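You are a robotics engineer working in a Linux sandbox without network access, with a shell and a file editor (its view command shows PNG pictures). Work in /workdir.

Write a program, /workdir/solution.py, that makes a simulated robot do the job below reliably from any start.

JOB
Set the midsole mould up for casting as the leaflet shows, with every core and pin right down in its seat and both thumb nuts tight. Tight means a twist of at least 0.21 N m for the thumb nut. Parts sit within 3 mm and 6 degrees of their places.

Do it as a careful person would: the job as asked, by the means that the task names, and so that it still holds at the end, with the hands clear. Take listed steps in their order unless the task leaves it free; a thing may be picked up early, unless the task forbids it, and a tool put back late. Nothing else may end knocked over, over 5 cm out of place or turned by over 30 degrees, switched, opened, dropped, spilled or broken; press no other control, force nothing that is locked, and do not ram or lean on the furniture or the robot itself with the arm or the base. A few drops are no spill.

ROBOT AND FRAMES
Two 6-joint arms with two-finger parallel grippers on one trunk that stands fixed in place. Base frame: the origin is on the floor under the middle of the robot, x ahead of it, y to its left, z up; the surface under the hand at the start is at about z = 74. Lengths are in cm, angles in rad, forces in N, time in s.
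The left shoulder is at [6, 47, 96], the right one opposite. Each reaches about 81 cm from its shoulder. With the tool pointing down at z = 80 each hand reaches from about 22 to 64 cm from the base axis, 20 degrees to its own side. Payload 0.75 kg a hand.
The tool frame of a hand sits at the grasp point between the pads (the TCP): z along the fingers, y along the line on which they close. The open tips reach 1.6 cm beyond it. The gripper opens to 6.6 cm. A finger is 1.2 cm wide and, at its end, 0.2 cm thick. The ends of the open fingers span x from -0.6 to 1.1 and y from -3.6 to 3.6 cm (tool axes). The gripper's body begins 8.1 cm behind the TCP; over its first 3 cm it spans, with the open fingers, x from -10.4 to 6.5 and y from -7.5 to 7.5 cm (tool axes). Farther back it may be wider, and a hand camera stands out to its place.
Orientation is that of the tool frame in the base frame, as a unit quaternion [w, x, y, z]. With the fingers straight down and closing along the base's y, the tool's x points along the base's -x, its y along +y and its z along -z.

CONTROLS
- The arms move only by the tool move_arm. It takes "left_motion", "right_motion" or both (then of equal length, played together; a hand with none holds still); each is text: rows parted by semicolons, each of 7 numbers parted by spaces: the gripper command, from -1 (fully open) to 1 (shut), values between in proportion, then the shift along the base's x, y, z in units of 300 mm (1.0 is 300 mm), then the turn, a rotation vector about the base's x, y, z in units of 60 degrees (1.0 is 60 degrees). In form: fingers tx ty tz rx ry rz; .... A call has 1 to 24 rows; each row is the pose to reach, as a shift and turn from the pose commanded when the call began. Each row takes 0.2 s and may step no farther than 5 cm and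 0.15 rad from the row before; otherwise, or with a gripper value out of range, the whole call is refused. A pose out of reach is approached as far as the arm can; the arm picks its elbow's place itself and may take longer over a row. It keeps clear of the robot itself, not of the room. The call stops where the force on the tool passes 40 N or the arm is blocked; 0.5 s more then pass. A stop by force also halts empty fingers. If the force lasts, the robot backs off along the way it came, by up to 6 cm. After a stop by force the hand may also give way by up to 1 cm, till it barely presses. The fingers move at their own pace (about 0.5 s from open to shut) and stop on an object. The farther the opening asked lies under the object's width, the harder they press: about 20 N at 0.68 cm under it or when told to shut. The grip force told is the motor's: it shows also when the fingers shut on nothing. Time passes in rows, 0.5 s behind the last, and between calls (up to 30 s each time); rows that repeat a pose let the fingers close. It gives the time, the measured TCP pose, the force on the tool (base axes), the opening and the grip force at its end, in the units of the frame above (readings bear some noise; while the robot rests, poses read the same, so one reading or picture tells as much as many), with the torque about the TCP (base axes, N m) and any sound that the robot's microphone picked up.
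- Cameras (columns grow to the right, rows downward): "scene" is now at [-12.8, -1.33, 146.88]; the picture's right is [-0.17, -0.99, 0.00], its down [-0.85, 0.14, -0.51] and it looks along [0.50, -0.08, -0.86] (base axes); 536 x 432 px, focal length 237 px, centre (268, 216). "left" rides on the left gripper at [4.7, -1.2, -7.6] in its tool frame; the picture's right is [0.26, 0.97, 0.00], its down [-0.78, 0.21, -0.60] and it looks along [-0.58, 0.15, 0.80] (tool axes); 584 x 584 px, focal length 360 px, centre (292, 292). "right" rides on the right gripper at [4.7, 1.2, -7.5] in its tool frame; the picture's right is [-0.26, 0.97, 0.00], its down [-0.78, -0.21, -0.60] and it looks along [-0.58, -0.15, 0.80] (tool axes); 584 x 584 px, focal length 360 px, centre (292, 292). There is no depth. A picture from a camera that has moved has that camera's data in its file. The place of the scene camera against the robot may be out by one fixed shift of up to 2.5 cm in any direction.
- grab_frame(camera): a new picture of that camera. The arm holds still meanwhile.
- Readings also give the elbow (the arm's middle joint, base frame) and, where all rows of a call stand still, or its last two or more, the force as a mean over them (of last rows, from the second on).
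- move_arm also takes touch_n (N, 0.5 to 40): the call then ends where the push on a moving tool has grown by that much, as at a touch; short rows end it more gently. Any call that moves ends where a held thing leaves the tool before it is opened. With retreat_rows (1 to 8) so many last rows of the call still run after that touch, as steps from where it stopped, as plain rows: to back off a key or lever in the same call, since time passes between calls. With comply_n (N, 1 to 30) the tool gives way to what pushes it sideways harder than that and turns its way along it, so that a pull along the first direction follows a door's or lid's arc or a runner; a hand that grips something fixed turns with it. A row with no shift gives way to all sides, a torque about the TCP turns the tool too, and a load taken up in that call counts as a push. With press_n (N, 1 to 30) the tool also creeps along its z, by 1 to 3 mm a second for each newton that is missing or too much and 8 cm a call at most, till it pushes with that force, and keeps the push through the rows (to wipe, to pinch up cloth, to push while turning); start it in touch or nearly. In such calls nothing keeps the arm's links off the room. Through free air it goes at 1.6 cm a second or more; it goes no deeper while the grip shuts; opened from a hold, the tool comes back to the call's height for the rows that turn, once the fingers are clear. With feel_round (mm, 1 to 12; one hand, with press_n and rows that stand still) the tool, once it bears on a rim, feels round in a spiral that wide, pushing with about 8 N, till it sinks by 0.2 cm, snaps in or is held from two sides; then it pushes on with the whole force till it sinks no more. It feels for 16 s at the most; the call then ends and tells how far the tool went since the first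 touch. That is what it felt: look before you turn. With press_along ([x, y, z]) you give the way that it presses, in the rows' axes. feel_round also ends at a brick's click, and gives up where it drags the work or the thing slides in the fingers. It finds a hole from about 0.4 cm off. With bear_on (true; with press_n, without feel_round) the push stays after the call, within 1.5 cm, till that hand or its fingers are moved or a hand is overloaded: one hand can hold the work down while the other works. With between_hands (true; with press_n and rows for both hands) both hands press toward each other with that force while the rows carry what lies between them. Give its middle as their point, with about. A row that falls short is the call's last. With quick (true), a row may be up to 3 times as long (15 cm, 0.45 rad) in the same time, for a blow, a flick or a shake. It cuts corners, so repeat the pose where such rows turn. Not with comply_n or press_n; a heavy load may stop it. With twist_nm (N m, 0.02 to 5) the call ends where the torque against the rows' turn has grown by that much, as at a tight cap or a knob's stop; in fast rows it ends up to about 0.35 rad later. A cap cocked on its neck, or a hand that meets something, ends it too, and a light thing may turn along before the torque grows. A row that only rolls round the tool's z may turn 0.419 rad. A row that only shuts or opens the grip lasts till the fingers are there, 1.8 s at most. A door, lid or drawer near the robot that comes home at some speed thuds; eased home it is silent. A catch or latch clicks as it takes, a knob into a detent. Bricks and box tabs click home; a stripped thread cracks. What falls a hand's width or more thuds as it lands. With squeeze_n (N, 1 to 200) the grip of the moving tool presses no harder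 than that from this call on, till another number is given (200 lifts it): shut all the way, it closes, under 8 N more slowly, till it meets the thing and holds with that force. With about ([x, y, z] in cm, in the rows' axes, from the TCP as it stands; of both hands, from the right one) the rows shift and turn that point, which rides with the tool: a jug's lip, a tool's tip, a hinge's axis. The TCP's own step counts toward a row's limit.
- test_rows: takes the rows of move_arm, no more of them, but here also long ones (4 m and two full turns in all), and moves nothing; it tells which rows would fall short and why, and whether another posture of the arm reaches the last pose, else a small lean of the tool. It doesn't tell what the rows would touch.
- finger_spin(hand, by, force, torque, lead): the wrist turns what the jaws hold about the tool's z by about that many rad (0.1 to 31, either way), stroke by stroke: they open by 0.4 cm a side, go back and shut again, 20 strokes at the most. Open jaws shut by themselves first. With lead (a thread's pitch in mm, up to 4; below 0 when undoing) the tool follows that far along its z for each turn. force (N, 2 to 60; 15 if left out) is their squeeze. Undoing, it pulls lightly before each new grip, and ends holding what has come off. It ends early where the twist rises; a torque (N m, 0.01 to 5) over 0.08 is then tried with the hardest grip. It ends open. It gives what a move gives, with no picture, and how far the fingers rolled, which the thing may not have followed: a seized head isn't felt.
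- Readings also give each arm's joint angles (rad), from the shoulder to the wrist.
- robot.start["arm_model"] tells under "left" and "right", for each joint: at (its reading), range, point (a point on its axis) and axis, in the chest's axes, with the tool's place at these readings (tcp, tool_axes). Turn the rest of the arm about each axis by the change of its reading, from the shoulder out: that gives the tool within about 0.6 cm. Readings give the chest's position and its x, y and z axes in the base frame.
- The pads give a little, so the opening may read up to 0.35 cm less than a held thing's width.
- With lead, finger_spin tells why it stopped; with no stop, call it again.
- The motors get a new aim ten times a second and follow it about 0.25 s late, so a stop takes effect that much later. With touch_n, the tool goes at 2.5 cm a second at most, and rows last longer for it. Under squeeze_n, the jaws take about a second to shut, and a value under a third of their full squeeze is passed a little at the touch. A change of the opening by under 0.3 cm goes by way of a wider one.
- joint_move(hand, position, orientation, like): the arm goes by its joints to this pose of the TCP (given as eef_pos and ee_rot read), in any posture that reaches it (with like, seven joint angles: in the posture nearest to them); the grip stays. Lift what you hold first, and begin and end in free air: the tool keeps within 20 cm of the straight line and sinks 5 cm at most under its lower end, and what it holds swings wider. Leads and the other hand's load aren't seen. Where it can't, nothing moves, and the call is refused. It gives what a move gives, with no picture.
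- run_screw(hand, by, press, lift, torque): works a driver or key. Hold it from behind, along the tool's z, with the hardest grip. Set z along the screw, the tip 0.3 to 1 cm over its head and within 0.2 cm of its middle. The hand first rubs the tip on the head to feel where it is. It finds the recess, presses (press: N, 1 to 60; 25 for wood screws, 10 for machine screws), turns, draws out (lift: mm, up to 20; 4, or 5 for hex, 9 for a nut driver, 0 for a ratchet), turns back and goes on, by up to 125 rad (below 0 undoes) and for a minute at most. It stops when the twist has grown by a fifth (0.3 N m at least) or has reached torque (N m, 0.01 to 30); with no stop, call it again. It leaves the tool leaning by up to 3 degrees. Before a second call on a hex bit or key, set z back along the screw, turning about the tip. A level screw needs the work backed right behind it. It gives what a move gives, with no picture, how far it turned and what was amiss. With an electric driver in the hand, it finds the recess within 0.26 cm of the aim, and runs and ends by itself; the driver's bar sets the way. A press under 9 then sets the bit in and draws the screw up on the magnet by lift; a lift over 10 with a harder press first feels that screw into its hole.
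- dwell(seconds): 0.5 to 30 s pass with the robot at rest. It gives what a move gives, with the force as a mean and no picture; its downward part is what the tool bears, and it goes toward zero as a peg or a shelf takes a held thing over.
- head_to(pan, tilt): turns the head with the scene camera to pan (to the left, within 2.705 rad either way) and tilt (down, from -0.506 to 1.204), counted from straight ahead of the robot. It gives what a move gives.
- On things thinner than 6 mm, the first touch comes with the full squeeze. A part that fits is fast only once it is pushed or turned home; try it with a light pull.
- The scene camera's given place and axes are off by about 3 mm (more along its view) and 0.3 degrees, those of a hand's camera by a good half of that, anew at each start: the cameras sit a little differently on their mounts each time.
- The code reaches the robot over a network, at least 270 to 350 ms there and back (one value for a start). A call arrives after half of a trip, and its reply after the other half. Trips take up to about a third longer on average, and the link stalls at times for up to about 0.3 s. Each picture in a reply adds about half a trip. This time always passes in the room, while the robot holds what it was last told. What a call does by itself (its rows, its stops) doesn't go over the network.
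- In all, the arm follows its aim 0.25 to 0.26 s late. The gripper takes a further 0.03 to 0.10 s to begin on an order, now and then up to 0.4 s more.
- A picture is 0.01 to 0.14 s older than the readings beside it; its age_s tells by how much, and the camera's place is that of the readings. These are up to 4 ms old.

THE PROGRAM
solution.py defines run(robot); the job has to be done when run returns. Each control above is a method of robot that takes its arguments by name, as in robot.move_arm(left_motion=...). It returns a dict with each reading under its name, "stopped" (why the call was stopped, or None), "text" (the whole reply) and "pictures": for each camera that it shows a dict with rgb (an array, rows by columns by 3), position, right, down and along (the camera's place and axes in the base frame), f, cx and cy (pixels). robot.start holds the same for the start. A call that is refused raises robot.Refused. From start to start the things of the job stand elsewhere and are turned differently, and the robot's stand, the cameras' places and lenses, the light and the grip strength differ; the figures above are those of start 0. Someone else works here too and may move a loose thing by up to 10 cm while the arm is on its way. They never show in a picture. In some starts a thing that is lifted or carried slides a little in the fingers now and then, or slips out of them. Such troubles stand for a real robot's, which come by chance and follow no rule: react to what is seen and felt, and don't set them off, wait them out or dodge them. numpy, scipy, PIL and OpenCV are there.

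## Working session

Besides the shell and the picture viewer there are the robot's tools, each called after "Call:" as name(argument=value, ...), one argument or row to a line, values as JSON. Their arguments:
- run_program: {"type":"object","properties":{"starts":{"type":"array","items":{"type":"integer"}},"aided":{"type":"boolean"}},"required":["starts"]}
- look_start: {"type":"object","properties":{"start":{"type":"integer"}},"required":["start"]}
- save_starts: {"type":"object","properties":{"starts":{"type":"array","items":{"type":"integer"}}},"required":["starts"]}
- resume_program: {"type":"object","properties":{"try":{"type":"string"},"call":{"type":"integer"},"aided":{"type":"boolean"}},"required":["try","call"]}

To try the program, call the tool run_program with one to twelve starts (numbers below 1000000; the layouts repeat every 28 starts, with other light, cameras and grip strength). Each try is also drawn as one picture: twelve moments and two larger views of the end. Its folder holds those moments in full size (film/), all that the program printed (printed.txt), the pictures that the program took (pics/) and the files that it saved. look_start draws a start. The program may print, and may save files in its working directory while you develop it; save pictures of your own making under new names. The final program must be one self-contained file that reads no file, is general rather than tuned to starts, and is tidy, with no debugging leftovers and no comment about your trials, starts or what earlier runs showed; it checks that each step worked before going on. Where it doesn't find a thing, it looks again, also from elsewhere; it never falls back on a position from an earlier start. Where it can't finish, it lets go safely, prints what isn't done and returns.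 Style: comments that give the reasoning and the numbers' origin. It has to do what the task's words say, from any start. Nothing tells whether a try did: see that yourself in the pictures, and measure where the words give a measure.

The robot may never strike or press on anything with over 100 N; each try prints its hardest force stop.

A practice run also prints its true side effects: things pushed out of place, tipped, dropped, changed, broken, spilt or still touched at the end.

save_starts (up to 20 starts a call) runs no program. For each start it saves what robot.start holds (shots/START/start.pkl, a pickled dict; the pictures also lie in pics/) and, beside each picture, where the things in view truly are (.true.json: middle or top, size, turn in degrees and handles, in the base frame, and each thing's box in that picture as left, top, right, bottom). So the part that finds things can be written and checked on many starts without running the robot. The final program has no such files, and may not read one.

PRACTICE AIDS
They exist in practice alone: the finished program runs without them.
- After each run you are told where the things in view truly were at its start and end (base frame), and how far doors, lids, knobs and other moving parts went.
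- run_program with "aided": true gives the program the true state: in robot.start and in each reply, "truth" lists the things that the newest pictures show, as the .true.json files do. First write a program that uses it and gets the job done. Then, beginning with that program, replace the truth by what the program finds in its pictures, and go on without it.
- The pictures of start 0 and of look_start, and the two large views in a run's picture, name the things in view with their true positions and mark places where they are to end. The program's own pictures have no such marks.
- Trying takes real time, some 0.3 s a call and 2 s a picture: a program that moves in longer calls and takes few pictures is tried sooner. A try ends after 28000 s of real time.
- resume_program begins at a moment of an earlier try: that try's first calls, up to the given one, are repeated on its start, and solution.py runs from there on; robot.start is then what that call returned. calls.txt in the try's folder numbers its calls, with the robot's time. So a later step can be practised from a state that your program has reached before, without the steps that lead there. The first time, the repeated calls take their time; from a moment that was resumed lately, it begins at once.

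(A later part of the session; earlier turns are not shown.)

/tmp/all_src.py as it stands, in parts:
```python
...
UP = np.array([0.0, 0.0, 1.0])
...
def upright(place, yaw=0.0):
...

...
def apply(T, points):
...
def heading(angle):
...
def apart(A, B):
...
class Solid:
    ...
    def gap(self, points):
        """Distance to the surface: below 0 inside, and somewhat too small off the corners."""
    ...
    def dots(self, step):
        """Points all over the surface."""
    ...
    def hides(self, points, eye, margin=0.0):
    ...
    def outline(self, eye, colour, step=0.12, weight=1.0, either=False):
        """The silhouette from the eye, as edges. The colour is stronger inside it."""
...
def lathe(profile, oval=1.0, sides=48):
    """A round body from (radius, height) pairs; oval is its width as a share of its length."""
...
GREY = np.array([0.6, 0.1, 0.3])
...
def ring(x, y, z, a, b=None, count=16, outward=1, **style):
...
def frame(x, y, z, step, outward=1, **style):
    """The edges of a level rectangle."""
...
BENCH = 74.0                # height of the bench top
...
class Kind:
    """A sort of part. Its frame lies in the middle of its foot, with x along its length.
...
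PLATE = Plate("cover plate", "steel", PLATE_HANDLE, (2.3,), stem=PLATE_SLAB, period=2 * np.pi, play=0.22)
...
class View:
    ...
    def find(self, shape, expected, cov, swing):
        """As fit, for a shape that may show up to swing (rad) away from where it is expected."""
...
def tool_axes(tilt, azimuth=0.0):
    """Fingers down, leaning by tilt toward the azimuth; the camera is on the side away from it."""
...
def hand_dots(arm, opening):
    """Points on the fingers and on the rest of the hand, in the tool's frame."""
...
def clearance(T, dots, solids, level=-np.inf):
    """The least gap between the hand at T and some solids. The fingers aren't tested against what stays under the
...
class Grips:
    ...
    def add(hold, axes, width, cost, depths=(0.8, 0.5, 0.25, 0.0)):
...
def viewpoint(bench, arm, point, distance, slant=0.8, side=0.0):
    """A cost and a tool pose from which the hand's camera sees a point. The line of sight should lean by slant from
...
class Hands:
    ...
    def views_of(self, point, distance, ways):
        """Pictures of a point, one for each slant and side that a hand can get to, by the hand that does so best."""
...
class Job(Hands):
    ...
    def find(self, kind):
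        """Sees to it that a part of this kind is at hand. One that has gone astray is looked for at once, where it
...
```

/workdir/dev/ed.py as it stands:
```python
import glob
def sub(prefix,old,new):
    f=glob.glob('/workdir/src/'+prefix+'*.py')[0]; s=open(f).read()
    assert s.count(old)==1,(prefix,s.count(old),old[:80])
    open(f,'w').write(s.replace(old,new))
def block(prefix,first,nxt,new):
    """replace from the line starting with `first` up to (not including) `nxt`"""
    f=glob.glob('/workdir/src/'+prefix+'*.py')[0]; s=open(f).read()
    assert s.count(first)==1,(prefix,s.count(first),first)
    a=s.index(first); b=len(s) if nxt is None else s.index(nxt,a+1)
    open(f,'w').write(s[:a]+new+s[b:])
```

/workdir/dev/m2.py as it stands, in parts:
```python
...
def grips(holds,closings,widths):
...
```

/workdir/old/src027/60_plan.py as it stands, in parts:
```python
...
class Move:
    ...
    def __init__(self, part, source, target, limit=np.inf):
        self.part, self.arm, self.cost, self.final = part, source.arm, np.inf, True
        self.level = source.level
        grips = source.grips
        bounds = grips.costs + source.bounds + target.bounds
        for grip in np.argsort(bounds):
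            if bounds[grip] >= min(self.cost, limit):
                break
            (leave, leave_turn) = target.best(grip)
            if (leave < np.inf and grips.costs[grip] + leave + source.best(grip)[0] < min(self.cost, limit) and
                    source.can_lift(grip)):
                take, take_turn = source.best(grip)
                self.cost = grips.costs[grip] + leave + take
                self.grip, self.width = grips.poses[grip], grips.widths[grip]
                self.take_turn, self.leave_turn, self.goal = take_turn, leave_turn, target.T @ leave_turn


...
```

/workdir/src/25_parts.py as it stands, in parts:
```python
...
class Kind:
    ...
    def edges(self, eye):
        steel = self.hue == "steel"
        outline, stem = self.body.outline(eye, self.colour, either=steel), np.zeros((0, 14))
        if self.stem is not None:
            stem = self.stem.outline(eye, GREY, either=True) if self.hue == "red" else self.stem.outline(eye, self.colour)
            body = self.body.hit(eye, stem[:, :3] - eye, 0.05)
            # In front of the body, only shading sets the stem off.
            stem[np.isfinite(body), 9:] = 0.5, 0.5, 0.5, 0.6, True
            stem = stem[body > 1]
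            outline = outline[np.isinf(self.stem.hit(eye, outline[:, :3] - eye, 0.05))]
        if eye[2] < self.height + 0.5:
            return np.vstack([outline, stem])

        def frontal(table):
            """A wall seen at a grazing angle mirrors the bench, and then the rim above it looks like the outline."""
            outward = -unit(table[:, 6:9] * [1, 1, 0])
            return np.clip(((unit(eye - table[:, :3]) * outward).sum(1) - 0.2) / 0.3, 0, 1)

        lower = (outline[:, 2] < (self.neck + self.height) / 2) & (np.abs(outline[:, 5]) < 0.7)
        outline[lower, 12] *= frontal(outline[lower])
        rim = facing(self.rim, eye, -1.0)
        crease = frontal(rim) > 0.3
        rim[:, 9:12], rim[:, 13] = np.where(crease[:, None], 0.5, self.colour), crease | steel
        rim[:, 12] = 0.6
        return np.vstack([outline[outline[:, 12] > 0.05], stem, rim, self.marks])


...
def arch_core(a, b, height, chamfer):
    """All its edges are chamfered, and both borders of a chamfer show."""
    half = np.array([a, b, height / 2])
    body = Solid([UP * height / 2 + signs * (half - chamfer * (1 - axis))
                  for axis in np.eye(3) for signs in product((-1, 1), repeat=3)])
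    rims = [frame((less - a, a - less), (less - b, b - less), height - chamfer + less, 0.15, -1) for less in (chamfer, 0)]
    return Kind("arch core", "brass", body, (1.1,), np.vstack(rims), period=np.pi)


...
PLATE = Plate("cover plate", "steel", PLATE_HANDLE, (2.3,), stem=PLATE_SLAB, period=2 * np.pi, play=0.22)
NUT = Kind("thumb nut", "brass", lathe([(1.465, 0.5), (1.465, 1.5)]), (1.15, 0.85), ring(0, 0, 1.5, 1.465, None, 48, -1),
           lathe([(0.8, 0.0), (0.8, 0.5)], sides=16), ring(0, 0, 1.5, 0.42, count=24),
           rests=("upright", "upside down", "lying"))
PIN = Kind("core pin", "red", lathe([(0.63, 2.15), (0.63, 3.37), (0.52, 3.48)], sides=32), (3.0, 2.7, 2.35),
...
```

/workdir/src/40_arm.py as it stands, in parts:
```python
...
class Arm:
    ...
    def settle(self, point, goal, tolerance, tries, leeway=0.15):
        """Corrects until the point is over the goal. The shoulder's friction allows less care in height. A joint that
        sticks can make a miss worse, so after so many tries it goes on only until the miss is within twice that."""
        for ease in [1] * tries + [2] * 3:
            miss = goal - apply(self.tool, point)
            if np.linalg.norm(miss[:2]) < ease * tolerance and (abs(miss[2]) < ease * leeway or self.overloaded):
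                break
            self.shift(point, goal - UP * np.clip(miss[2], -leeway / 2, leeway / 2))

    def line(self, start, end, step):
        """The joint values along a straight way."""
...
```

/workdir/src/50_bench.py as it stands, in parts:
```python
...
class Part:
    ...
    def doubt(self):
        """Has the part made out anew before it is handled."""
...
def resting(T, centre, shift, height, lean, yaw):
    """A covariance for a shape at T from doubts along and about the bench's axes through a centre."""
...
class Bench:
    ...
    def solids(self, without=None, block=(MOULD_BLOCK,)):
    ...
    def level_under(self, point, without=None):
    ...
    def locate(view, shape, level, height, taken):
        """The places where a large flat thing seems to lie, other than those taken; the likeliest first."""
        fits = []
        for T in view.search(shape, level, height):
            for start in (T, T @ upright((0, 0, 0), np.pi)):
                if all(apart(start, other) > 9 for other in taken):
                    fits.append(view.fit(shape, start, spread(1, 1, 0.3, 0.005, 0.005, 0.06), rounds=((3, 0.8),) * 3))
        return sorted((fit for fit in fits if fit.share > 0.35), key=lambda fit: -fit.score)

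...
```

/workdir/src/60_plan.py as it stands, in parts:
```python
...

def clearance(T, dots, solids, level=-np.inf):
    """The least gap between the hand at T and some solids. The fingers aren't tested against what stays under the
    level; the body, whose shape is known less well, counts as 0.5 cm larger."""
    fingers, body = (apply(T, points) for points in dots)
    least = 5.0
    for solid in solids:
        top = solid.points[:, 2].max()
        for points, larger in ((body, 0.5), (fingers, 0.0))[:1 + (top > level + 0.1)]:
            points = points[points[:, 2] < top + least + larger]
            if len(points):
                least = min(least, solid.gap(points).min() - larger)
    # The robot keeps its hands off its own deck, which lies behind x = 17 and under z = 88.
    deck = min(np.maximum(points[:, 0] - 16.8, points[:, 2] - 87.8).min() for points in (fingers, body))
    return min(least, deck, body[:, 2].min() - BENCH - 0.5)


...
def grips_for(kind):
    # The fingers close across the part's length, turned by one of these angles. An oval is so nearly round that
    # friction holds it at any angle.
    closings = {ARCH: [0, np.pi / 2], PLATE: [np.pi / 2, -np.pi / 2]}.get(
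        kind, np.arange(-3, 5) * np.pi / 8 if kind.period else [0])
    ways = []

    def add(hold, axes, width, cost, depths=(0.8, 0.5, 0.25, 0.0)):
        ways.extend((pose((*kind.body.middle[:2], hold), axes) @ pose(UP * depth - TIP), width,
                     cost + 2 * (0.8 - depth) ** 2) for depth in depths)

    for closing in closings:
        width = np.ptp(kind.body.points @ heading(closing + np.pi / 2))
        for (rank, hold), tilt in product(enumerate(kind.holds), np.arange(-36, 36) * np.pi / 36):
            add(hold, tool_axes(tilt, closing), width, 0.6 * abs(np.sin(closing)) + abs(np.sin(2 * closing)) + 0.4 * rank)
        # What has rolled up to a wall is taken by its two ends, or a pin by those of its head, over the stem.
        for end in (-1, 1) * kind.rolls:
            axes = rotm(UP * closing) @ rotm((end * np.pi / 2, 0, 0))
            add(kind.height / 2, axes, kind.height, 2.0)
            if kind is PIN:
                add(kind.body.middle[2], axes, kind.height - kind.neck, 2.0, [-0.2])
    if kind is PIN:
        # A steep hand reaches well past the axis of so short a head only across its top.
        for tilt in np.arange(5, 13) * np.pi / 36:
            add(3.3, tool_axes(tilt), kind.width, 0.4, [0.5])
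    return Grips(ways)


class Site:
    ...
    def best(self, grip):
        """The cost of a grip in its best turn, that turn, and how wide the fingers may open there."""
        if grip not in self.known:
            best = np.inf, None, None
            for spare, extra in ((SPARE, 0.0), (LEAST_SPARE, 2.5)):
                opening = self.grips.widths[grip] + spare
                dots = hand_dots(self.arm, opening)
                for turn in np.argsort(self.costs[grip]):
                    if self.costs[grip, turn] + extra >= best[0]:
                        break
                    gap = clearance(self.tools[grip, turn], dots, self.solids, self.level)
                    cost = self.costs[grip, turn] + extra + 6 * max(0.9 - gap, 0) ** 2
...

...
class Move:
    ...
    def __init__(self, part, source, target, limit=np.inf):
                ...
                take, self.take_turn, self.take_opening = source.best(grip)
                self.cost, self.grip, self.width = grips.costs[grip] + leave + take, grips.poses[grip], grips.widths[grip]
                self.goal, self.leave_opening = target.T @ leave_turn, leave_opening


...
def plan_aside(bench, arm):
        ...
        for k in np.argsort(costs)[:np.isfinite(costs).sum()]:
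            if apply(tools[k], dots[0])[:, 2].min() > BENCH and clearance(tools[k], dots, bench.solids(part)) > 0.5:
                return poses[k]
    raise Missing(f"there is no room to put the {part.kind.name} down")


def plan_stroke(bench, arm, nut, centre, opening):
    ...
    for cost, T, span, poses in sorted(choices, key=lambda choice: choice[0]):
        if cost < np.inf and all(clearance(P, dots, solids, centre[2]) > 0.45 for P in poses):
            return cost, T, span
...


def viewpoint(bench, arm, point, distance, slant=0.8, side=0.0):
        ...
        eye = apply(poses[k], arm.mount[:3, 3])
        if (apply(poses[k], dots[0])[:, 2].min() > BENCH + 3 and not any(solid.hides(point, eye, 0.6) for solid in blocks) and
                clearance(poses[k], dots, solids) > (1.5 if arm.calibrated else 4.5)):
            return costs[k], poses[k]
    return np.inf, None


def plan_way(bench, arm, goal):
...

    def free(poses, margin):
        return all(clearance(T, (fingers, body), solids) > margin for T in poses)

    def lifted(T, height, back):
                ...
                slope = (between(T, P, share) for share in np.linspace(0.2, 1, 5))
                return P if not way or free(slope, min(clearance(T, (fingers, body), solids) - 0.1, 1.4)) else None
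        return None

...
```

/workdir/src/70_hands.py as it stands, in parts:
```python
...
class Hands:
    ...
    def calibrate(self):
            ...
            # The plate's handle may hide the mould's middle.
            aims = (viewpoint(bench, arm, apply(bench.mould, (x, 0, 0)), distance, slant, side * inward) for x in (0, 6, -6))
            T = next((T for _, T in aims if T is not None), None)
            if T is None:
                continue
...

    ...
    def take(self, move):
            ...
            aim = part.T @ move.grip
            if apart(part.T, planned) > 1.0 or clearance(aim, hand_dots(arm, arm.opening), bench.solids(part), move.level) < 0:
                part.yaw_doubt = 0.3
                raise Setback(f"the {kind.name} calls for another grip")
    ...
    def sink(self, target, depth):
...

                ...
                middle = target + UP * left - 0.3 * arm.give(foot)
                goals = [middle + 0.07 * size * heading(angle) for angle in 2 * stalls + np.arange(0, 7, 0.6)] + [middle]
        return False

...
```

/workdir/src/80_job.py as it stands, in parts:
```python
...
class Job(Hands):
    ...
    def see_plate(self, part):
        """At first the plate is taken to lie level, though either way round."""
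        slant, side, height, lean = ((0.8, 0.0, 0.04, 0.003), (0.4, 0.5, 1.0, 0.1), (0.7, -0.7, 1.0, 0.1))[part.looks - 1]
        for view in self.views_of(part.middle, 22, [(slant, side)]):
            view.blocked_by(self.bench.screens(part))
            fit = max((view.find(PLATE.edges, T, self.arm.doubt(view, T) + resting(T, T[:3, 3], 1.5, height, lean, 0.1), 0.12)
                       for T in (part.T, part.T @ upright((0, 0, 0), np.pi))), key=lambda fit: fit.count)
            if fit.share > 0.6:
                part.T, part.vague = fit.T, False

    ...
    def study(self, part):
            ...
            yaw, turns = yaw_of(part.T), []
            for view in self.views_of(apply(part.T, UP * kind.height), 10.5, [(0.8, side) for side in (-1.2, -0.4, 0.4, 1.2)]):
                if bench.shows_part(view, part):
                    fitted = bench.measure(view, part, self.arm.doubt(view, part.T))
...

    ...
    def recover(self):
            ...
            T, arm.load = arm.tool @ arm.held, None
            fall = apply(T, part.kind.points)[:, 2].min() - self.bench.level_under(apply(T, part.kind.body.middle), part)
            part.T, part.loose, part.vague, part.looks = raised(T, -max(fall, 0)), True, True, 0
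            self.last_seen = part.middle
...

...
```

```bash
cd /workdir && cat > dev/e6.py <<'E'
exec(open('/workdir/dev/ed.py').read())
sub('60','def clearance(T, dots, solids, level=-np.inf):','def clearance(arm, T, dots, solids, level=-np.inf):')
sub('60','''    # The robot keeps its hands off its own deck, which lies behind x = 17 and under z = 88.
    deck = min(np.maximum(points[:, 0] - 16.8, points[:, 2] - 87.8).min() for points in (fingers, body))
''','''    # The robot keeps its hands off its own deck, which lies behind x = 17 and under z = 88. Places here are those
    # that the head sees, so the deck is shifted with the shoulder.
    deck = min(np.maximum(points[:, 0] - 16.8 - arm.errors[12], points[:, 2] - 87.8).min()
               for points in (fingers, body))
''')
sub('60','gap = clearance(self.tools[grip, turn]','gap = clearance(self.arm, self.tools[grip, turn]')
sub('60','''            if apply(tools[k], dots[0])[:, 2].min() > BENCH and clearance(tools[k], dots, bench.solids(part)) > 0.5:
''','''            if (apply(tools[k], dots[0])[:, 2].min() > BENCH and
                    clearance(arm, tools[k], dots, bench.solids(part)) > 0.5):
''')
sub('60','all(clearance(P, dots','all(clearance(arm, P, dots')
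sub('60','''        if (apply(poses[k], dots[0])[:, 2].min() > BENCH + 3 and not any(solid.hides(point, eye, 0.6) for solid in blocks) and
                clearance(poses[k], dots, solids) > (1.5 if arm.calibrated else 4.5)):
''','''        if (apply(poses[k], dots[0])[:, 2].min() > BENCH + 3 and
                not any(solid.hides(point, eye, 0.6) for solid in blocks) and
                clearance(arm, poses[k], dots, solids) > (1.5 if arm.calibrated else 4.5)):
''')
sub('60','''    def free(poses, margin):
        return all(clearance(T, (fingers, body), solids) > margin for T in poses)
''','''    def gap(T):
        return clearance(arm, T, (fingers, body), solids)

    def free(poses, margin):
        return all(gap(T) > margin for T in poses)
''')
sub('60','min(clearance(T, (fingers, body), solids) - 0.1, 1.4)','min(gap(T) - 0.1, 1.4)')
sub('70','''            if apart(part.T, planned) > 1.0 or clearance(aim, hand_dots(arm, arm.opening), bench.solids(part), move.level) < 0:
''','''            if (apart(part.T, planned) > 1.0 or
                    clearance(arm, aim, hand_dots(arm, arm.opening), bench.solids(part), move.level) < 0):
''')
sub('40','''sticks can make a miss worse, so after so many tries it goes on only until the miss is within twice that."""
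        for ease in [1] * tries + [2] * 3:
            miss = goal - apply(self.tool, point)
            if np.linalg.norm(miss[:2]) < ease * tolerance and (abs(miss[2]) < ease * leeway or self.overloaded):
                break
''','''sticks can make a miss worse, so after so many tries it goes on only until the miss is within twice that.
        Friction alone reads up to about 15 N; with over 20 the hand has met something and doesn't push on."""
        for ease in [1] * tries + [2] * 3:
            miss = goal - apply(self.tool, point)
            there = np.linalg.norm(miss[:2]) < ease * tolerance and (abs(miss[2]) < ease * leeway or self.overloaded)
            if there or np.linalg.norm(self.force) > 20:
                break
''')
# long lines
sub('25','''    rims = [frame((less - a, a - less), (less - b, b - less), height - chamfer + less, 0.15, -1) for less in (chamfer, 0)]
''','''    rims = [frame((less - a, a - less), (less - b, b - less), height - chamfer + less, 0.15, -1)
            for less in (chamfer, 0)]
''')
sub('25','''            stem = self.stem.outline(eye, GREY, either=True) if self.hue == "red" else self.stem.outline(eye, self.colour)
''','''            # A red pin's stem is of bare steel.
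            stem = self.stem.outline(eye, GREY if self.hue == "red" else self.colour, either=self.hue == "red")
''')
sub('25','''NUT = Kind("thumb nut", "brass", lathe([(1.465, 0.5), (1.465, 1.5)]), (1.15, 0.85), ring(0, 0, 1.5, 1.465, None, 48, -1),
           lathe([(0.8, 0.0), (0.8, 0.5)], sides=16), ring(0, 0, 1.5, 0.42, count=24),
           rests=("upright", "upside down", "lying"))''','''NUT = Kind("thumb nut", "brass", lathe([(1.465, 0.5), (1.465, 1.5)]), (1.15, 0.85),
           ring(0, 0, 1.5, 1.465, None, 48, -1), lathe([(0.8, 0.0), (0.8, 0.5)], sides=16),
           ring(0, 0, 1.5, 0.42, count=24), rests=("upright", "upside down", "lying"))''')
sub('60','''            add(hold, tool_axes(tilt, closing), width, 0.6 * abs(np.sin(closing)) + abs(np.sin(2 * closing)) + 0.4 * rank)
''','''            cost = 0.6 * abs(np.sin(closing)) + abs(np.sin(2 * closing)) + 0.4 * rank
            add(hold, tool_axes(tilt, closing), width, cost)
''')
sub('60','''                self.cost, self.grip, self.width = grips.costs[grip] + leave + take, grips.poses[grip], grips.widths[grip]
''','''                self.cost = grips.costs[grip] + leave + take
                self.grip, self.width = grips.poses[grip], grips.widths[grip]
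''')
sub('70','''            aims = (viewpoint(bench, arm, apply(bench.mould, (x, 0, 0)), distance, slant, side * inward) for x in (0, 6, -6))
''','''            aims = (viewpoint(bench, arm, apply(bench.mould, (x, 0, 0)), distance, slant, side * inward)
                    for x in (0, 6, -6))
''')
sub('70','''                goals = [middle + 0.07 * size * heading(angle) for angle in 2 * stalls + np.arange(0, 7, 0.6)] + [middle]
''','''                angles = 2 * stalls + np.arange(0, 7, 0.6)
                goals = [middle + 0.07 * size * heading(angle) for angle in angles] + [middle]
''')
sub('80','''        slant, side, height, lean = ((0.8, 0.0, 0.04, 0.003), (0.4, 0.5, 1.0, 0.1), (0.7, -0.7, 1.0, 0.1))[part.looks - 1]
''','''        ways = (0.8, 0.0, 0.04, 0.003), (0.4, 0.5, 1.0, 0.1), (0.7, -0.7, 1.0, 0.1)
        slant, side, height, lean = ways[part.looks - 1]
''')
sub('80','''            fit = max((view.find(PLATE.edges, T, self.arm.doubt(view, T) + resting(T, T[:3, 3], 1.5, height, lean, 0.1), 0.12)
                       for T in (part.T, part.T @ upright((0, 0, 0), np.pi))), key=lambda fit: fit.count)
''','''            fits = []
            for T in (part.T, part.T @ upright((0, 0, 0), np.pi)):
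                cov = self.arm.doubt(view, T) + resting(T, T[:3, 3], 1.5, height, lean, 0.1)
                fits.append(view.find(PLATE.edges, T, cov, 0.12))
            fit = max(fits, key=lambda fit: fit.count)
''')
sub('80','''            for view in self.views_of(apply(part.T, UP * kind.height), 10.5, [(0.8, side) for side in (-1.2, -0.4, 0.4, 1.2)]):
''','''            ways = [(0.8, side) for side in (-1.2, -0.4, 0.4, 1.2)]
            for view in self.views_of(apply(part.T, UP * kind.height), 10.5, ways):
''')
sub('80','''            fall = apply(T, part.kind.points)[:, 2].min() - self.bench.level_under(apply(T, part.kind.body.middle), part)
''','''            level = self.bench.level_under(apply(T, part.kind.body.middle), part)
            fall = apply(T, part.kind.points)[:, 2].min() - level
''')
E
python3 dev/e6.py; cat src/50_bench.py
```

```text
# ---------------------------------------------------------------- what is where

class Part:
    def __init__(self, kind, T, vague=False, racked=False):
        self.kind, self.T, self.racked = kind, T, racked
        self.vague = vague          # not yet made out from near by
        self.loose = True           # neither in a hand nor in its seat
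        self.yaw_doubt = 0.3
        self.looks = 0              # how often it was looked at in vain
        self.missed = []            # the tool's poses in which it couldn't be taken

    @property
    def middle(self):
        return apply(self.T, self.kind.body.middle)

    @property
    def doubtful(self):
        """A patch of colour on top of the mould is mostly a reflection."""
        return self.kind in LUMPS.values() and self.T[2, 3] > BENCH + 1

    def doubt(self):
        """Has the part made out anew before it is handled."""
        self.loose, self.vague, self.looks = True, True, 1

    @property
    def hulls(self):
        return [hull.at(self.T) for hull in self.kind.hulls]


def resting(T, centre, shift, height, lean, yaw):
    """A covariance for a shape at T from doubts along and about the bench's axes through a centre."""
    A = adjoint(inv(T) @ pose(centre))
    return A @ spread(shift, shift, height, lean, lean, yaw) @ A.T


def scattered(T, reach, step, yaws=(0.0,)):
    offsets = np.arange(-reach, reach + 1e-6, step)
    return [pose((x, y, 0)) @ pose(T[:3, 3], rotm(UP * yaw) @ T[:3, :3]) for x in offsets for y in offsets for yaw in yaws]


def levelled(T, height):
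    return upright((*T[:2, 3], height), yaw_of(T))


class Bench:
    """All that is known of the things on the bench."""

    def __init__(self):
        self.mould = self.rack = self.leaflet = self.top = None
        self.rack_known = False     # from near by
        self.parts = []

    def solids(self, without=None, block=(MOULD_BLOCK,)):
        return ([solid.at(self.mould) for solid in [*block, MOULD_BASE, *STUD_SOLIDS]] +
                [RACK_BLOCK.at(self.rack), RACK_TABS.at(self.rack), LEAFLET_WEDGE.at(self.leaflet)] +
                [hull for part in self.parts if part is not without and not part.doubtful for hull in part.hulls])

    def screens(self, part):
        """What may hide a part. Bodies that it would stand in are left out, but for those with holes for it."""
        return [solid for solid in self.solids(part, MOULD_PIECES) if solid.radius > 5 or solid.gap(part.middle) > 0.7]

    def surfaces(self, without=None, block=(MOULD_BLOCK,)):
        """The bodies that are wide enough for a part to lie on."""
        return [solid for solid in self.solids(without, block) if 5 < solid.radius < 20]

    def level_under(self, point, without=None):
        tops = [(solid.points[:, 2].max(), solid) for solid in self.surfaces(without)]
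        level = max([BENCH] + [top for top, solid in tops if solid.gap(np.r_[point[:2], top - 0.1]) < 0])
        x, y, _ = apply(inv(self.mould), point)
        if level < self.mould[2, 3] + 0.1 and cv2.pointPolygonTest(CAVITY_OUTLINE, (x, y), False) > 0:
            return self.mould[2, 3] + FLOOR
        return level

    def bears(self, points):
        """Whether the bench's top lies under all these points."""
        cells = np.round((np.atleast_2d(points)[:, :2] - View.GRID[0, 0]) / 0.4).astype(int)
        return (cells >= 0).all() and (cells < self.top.shape[::-1]).all() and self.top[cells[:, 1], cells[:, 0]].all()

    # ---- from the head's camera

    @staticmethod
    def locate(view, shape, level, height, taken):
        """The places where a large flat thing seems to lie, other than those taken; the likeliest first."""
        fits = []
        for T in view.search(shape, level, height):
            for start in (T, T @ upright((0, 0, 0), np.pi)):
                if all(apart(start, other) > 9 for other in taken):
                    fits.append(view.fit(shape, start, spread(1, 1, 0.3, 0.005, 0.005, 0.06), rounds=((3, 0.8),) * 3))
        return sorted((fit for fit in fits if fit.share > 0.35), key=lambda fit: -fit.score)

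    def lay_out(self, view, wrong):
        """Finds the mould, the bench's outline, the leaflet and the rack; tells whether mould and rack were there.
        The mould isn't looked for at the places known to be wrong."""
        moulds = self.locate(view, mould_edges, 0, BENCH + MOULD_HEIGHT, wrong)
        plates = self.locate(view, PLATE.edges, PLATE_THICKNESS, BENCH, [])
        if not moulds:
            return False

        def with_plate(mould):
            """Mould and plate look alike from afar, so they are given out together."""
            return mould.score + max([0] + [plate.score for plate in plates if apart(plate.T, mould.T) > 9])

        self.mould = levelled(max(moulds, key=with_plate).T, BENCH + MOULD_HEIGHT)
        # The bench is the piece of its colour round the mould, with the holes filled that the things make in it.
        # Its legs are darker.
        green = view.from_above(view.hue("bench").astype(np.uint8), BENCH) > 0
        light = view.from_above(view.blurred(0.9)[..., 1], BENCH)
        near = np.linalg.norm(View.GRID - self.mould[:2, 3], axis=-1) < 25
        if not (green & near).any():
            return False
        green &= light > 0.7 * np.median(light[green & near])
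        _, pieces = cv2.connectedComponents(cv2.morphologyEx(green.astype(np.uint8), cv2.MORPH_OPEN, np.ones((7, 7))))
        piece = np.isin(pieces, pieces[near & (pieces > 0)]).astype(np.uint8)
        top = cv2.fillConvexPoly(np.zeros_like(piece), cv2.convexHull(cv2.findNonZero(piece)), 1)
        self.top = cv2.erode(top, np.ones((7, 7))) > 0
        # The leaflet faces the robot from behind the mould. Unseen, it is taken to stand as near as it could.
        behind = upright((self.mould[0, 3] + 8, self.mould[1, 3], BENCH), -np.pi / 2)
        poses = [T for T in scattered(behind, 24, 1.0, np.arange(-0.4, 0.41, 0.05)) if T[0, 3] >= behind[0, 3] - 1]
        fits = [view.fit(lambda eye: LEAFLET_EDGES, T, spread(1, 1, 0.5, 0.02, 0.005, 0.05), rounds=View.NARROW)
                for T in view.best_of(lambda eye: LEAFLET_EDGES, poses, 1.5, 5, 3.0)]
        best = max(fits, key=lambda fit: fit.count)
        self.leaflet = levelled(best.T, BENCH) if best.share > 0.5 else behind
        return self.find_rack(view)

    def find_rack(self, view):
        """The black rack is told from the black hands by the crowd of red heads at one end of it."""
        height = BENCH + RACK_HEIGHT
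        heads = [view.on_level(pixel, height + 0.9) for pixel, _ in view.patches(view.hue("red"), 2)]
        heads = np.array([head for head in heads if self.bears(head) and
                          np.isinf(LEAFLET_WEDGE.at(self.leaflet).hit(view.camera[:3, 3], head - view.camera[:3, 3]))])
        if len(heads) < 2:
            return False
        close = np.linalg.norm(heads - heads[:, None], axis=-1) < 9.5
        crowd = heads[close[close.sum(1).argmax()]].mean(0)
        among = pose(-np.mean([place for kind, place in RACK_PLACES if kind is PIN], axis=0) * (1, 1, 0))
        fits = []
        for yaw in np.arange(0, 6.28, np.pi / 4):
            poses = scattered(upright((*crowd[:2], height), yaw), 2.0, 0.5, np.arange(-0.4, 0.41, 0.05)) @ among
            fits += [view.fit(rack_edges, T, spread(1, 1, 0.3, 0.005, 0.005, 0.06), rounds=View.NARROW)
                     for T in view.best_of(rack_edges, poses, 1.2, 2, 1.5)]
        best = max(fits, key=lambda fit: fit.count)
        if best.share < 0.35:
            return False
        self.rack = levelled(best.T, height)
        self.parts = [Part(kind, self.rack @ pose(place), racked=True) for kind, place in RACK_PLACES]
        return True

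    def move_rack(self, T):
        for part in self.parts:
            if part.racked:
                part.T = T @ inv(self.rack) @ part.T
        self.rack = T

    def find_plate(self, view):
        for fit in self.locate(view, PLATE.edges, PLATE_THICKNESS, BENCH, [self.mould, self.rack])[:1]:
            self.parts = [part for part in self.parts if part.kind is not PLATE]
            self.parts.append(Part(PLATE, levelled(fit.T, BENCH), vague=True))

    # ---- small parts

    def shows(self, view, points, without=None):
        """Which of these points a picture shows in the open."""
        pixels, depth = view.project(points), apply(inv(view.camera), points)[:, 2]
        view.depth = view.hand
        shown = view.inside(pixels, 25) & view.in_sight(pixels, depth) & (depth > 5)
        for solid in self.solids(without):
            shown &= ~solid.hides(points, view.camera[:3, 3], 0.3) | (solid.gap(points) < 0.3)
        return shown

    def shows_part(self, view, part):
        crown = 0.4 * np.array([(0, 0, 1), (1, 0, 1), (-1, 0, 1), (0, 1, 1), (0, -1, 1)])
        return apart(view.camera, part.T) < 40 and self.shows(view, part.middle + crown, part).all()

    def ground(self, view, pixel):
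        """The point that a patch of colour stands for, and the level under it; None for the leaflet's pictures and
        for what lies off the bench."""
        eye, end = view.camera[:3, 3], view.on_level(pixel, BENCH)
        share = min([1.0] + [solid.hit(eye, end - eye, 0.3) for solid in self.surfaces()])
        board = LEAFLET_WEDGE.at(self.leaflet).hit(eye, end - eye, 0.5)
        if board < share and (1 - board) * (eye[2] - BENCH) > 2.8:
            return None
        level = self.level_under(eye + share * (end - eye))
        point = view.on_level(pixel, level + 0.9)
        return (point, level) if self.bears(point) else None

    def notice(self, view):
        """Drops the loose parts that a picture shows to be gone, and adds those that have turned up."""
        eye = view.camera[:3, 3]
        for hue in ("red", "brass", "blue", "green"):
            patches = view.patches(view.hue(hue))

            def belongs(pixel, part):
                """The head's camera may be 2 cm off, that of a hand a few mm."""
                distance = np.linalg.norm(part.middle - eye)
                ray = unit(view.camera[:3, :3] @ view.rays(pixel))
                leeway = 0.02 * distance + (1.5 if part.vague else 0.0)
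                return np.linalg.norm(np.cross(ray, part.middle - eye)) < part.kind.body.radius * 0.8 + leeway

            for part in [part for part in self.parts if part.kind.hue == hue and part.loose]:
                if self.shows_part(view, part) and not any(belongs(pixel, part) for pixel, _ in patches):
                    self.parts.remove(part)
            for pixel, area in sorted(patches, key=lambda patch: -patch[1]):
                owners = [part for part in self.parts if part.kind.hue == hue and belongs(pixel, part)]
                ground = self.ground(view, pixel) if all(part.vague for part in owners) else None
                if ground is None:
                    continue
                point, level = ground
                if not 0.5 < area * (apply(inv(view.camera), point)[2] / view.f) ** 2 < 20:
                    continue
                lump = Part(LUMPS[hue], upright((*point[:2], level)), vague=True)
                for owner in owners:
                    self.parts.remove(owner)
                    lump.looks, lump.missed = max(lump.looks, owner.looks), lump.missed + owner.missed
                plain = level == BENCH and apart(view.camera, lump.T) < 30 and self.shows_part(view, lump)
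                self.parts.append(plain and self.identify(view, hue, pixel) or lump)

    def notice_guide(self, view, points):
        """A guide pin has the mould's own colour, so its outline is tried all round the points that are shown."""
        view.blocked_by(self.solids(block=MOULD_PIECES))
        places = np.array([T for point in points for T in scattered(pose(point - UP), 1.44, 0.32)])
        turns = [upright((0, 0, 0), yaw) @ rest for rest in GUIDE.rests
                 for yaw in np.arange(0, 0.1 if rest[2, 2] > 0.5 else np.pi, np.pi / 16)]
        fits = [view.fit(GUIDE.edges, T, resting(T, apply(T, GUIDE.body.middle), 0.5, 1.0, 0.15, 0.2))
                for turn in turns for T in view.best_of(GUIDE.edges, places @ turn, 2.5, 3, 1.5)]
        known = [part.middle for part in self.parts if part.kind is GUIDE]
        fits = [fit for fit in fits if fit.share > 0.5 and fit.count > 30 and
                all(np.linalg.norm(apply(fit.T, GUIDE.body.middle) - middle) > 1.5 for middle in known)]
        likenesses = [self.likeness(view, GUIDE, fit, view.hue("steel")) for fit in fits]
        if max(likenesses, default=0) > 0.5:
            self.parts.append(Part(GUIDE, fits[np.argmax(likenesses)].T, vague=True))

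    def likeness(self, view, kind, fit, mask):
        """From 0 to 1: how well a fit's edges lie, and how well it covers the patch of its colour."""
        cover = view.cover([solid.at(fit.T) for solid in ([kind.body] if kind is PIN else kind.solids)])
        near = cv2.dilate(cover.astype(np.uint8), np.ones((25, 25))) > 0
        return (fit.share + (cover & mask).sum() / ((cover | mask & near).sum() + 1)) / 2

    @staticmethod
    def rested(view, hue, pixel, level):
        """The kinds and poses in which what shows at a pixel could rest on a level."""
        for kind in (kind for kind in COLOURED if kind.hue == hue):
            for turn in kind.restings:
                middle = turn @ kind.body.middle
                T = pose(view.on_level(pixel, level + middle[2] - (kind.points @ turn[2]).min()) - middle, turn)
                # Dark walls are missing from a patch, so its middle may be some millimetres off.
                yield kind, *view.best_of(kind.edges, scattered(T, 0.9, 0.15), 2.0, 1, 0)

    def identify(self, view, hue, pixel):
        """The part that a patch of colour is, if it clearly stands upright on the bench. One picture can't tell more."""
        view.blocked_by(self.surfaces(block=MOULD_PIECES))
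        best, most = None, 0.72
        for kind, T in self.rested(view, hue, pixel, BENCH):
            fit = view.fit(kind.edges, T, resting(T, apply(T, kind.body.middle), 0.5, 0.04, 0.005, 0.3), rounds=View.WIDE[1:])
            likeness = self.likeness(view, kind, fit, view.hue(hue)) - 0.03 * (T[2, 2] < 0.9)
            if likeness > most:
                best, most = Part(kind, fit.T) if T[2, 2] > 0.9 else None, likeness
        return best

    def guesses(self, views, masks, lump):
        """Kinds and poses to try for something vague, and whether they may lean."""
        if lump.kind is GUIDE:
            # It may lean on something, or have dropped straight into a hole.
            places = np.array([raised(T, height) for T in scattered(pose(lump.middle), 1.5, 0.3)
                               for height in np.arange(-4, 2.1, 0.4)])
            across = unit(np.cross(lump.T[:3, 2] + (0.01, 0, 0), UP))
            turns = [pose(rotation=rotm(across * lean)) @ pose(-lump.middle) @ lump.T for lean in np.arange(-0.6, 0.7, 0.2)]
            return [(GUIDE, T, True) for turn in turns
                    for T in views[0].best_of(GUIDE.edges, places @ turn, 3.0, 3, 0.5, views[1:])]
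        # Its middle is where the lines of sight to its patches meet.
        weight, pull = 0.01 * np.eye(3), 0.01 * lump.middle
        for view, mask in zip(views, masks):
            eye = view.camera[:3, 3]
            rays = [unit(view.camera[:3, :3] @ view.rays(pixel)) for pixel, _ in view.patches(mask, 150)]
            offs = [np.linalg.norm(np.cross(ray, lump.middle - eye)) for ray in rays]
            if min(offs, default=np.inf) < 2.5:
                across = np.eye(3) - np.outer(*[rays[np.argmin(offs)]] * 2)
                weight, pull = weight + across, pull + across @ eye
        if np.trace(weight) < 1:
            return []
        hue, centre = lump.kind.hue, np.linalg.solve(weight, pull)
        places = np.array([raised(T, height) for T in scattered(pose(centre), 0.4, 0.2) for height in np.arange(-0.8, 0.3, 0.2)])
        level = list(self.rested(views[0], hue, views[0].project(centre), self.level_under(centre)))
        level += [(kind, self.rack @ pose(place)) for kind, place in RACK_PLACES
                  if kind.hue == hue and np.linalg.norm(apply(self.rack, place + kind.body.middle) - centre) < 1.5]
        leaning = [(kind, *views[0].best_of(kind.edges, places @ pose(-turn @ kind.body.middle, turn), 3.0, 1, 0, views[1:]))
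                   for kind in COLOURED if kind.hue == hue for turn in kind.leanings]
        return [(*guess, False) for guess in level] + [(*guess, True) for guess in leaning]

    def make_out(self, views, lump):
        """Puts in the place of something vague the part that fits several pictures best, at any lean, if one does."""
        self.parts.remove(lump)
        alike = [hull for part in self.parts if part.kind.hue == lump.kind.hue and not part.vague for hull in part.hulls]
        masks = [view.hue(lump.kind.hue) & ~view.cover(alike if lump.kind is not GUIDE else []) for view in views]
        surfaces, best, most = self.surfaces(block=MOULD_PIECES), None, 0.55
        for view in views:
            view.blocked_by(self.screens(lump))
        for kind, T, leaning in self.guesses(views, masks, lump):
            cov = resting(T, apply(T, kind.body.middle), 0.4, *((0.4, 0.3) if leaning else (0.04, 0.005)), 0.3)
            T = views[0].fit(kind.edges, T, cov, rounds=View.WIDE[:3] + View.WIDE[2:3], others=views[1:]).T
            # Each picture's own pose is a little off.
            fits = [view.fit(kind.edges, T, spread(0.06, 0.06, 0.06, 0.01, 0.01, 0.01), rounds=View.NARROW) for view in views]
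            likeness = np.average([self.likeness(view, kind, fit, mask) for view, fit, mask in zip(views, fits, masks)],
                                  weights=[fit.in_sight + 1 for fit in fits])
            # It has to rest on something. Only what stands upright can reach into that, by a hole.
            points = apply(T, kind.points)
            gaps = [points[:, 2].min() - BENCH] + [solid.gap(points).min() for solid in surfaces]
            likeness -= 0.3 * max(min(gaps) - 0.3, -0.2 - (gaps[0] if abs(T[2, 2]) > 0.9 else min(gaps)), 0)
            # More freedom always makes for a somewhat better fit.
            likeness -= 0.04 * (leaning and kind is not GUIDE)
            if likeness > most and sum(fit.count for fit in fits) > 30:
                best, most = Part(kind, T), likeness
        if best is None and lump.kind is not GUIDE:
            lump.looks = 3
            self.parts.append(lump)
        elif best is not None:
            if best.kind.stem is None and best.T[2, 2] < 0:
                best.T = best.T @ pose(UP * best.kind.height, rotm((np.pi, 0, 0)))
            points = apply(best.T, best.kind.points)
            lowest = points[points[:, 2].argmin()]
            gap = lowest[2] - self.level_under(lowest)
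            # Where it nearly touches what lies under it, it is taken to touch.
            best.T, best.yaw_doubt, best.missed = raised(best.T, -gap * (abs(gap) < 0.3)), 0.05, lump.missed
            self.parts.append(best)

    def measure(self, view, part, doubt, reach=1.2):
        """Fits a loose part anew, up to reach from where it was. Tells whether it was there. One that lies may be
        propped up a little, and less of its outline shows against its shadow."""
        kind, T, lying = part.kind, part.T, abs(part.T[2, 2]) < 0.7
        view.blocked_by(self.screens(part))
        starts = [T] + view.best_of(kind.edges, scattered(T, reach, reach / 8), 2.0, 3, 0.4)
        cov = doubt + resting(T, part.middle, reach / 2, 0.04, 0.04 if lying else 0.005, part.yaw_doubt)
        fit = view.best_fit(kind.edges, T, cov, starts)
        if fit.share < (0.38 if lying else 0.5):
            return False
        part.T, part.vague = fit.T, False
        return True
```

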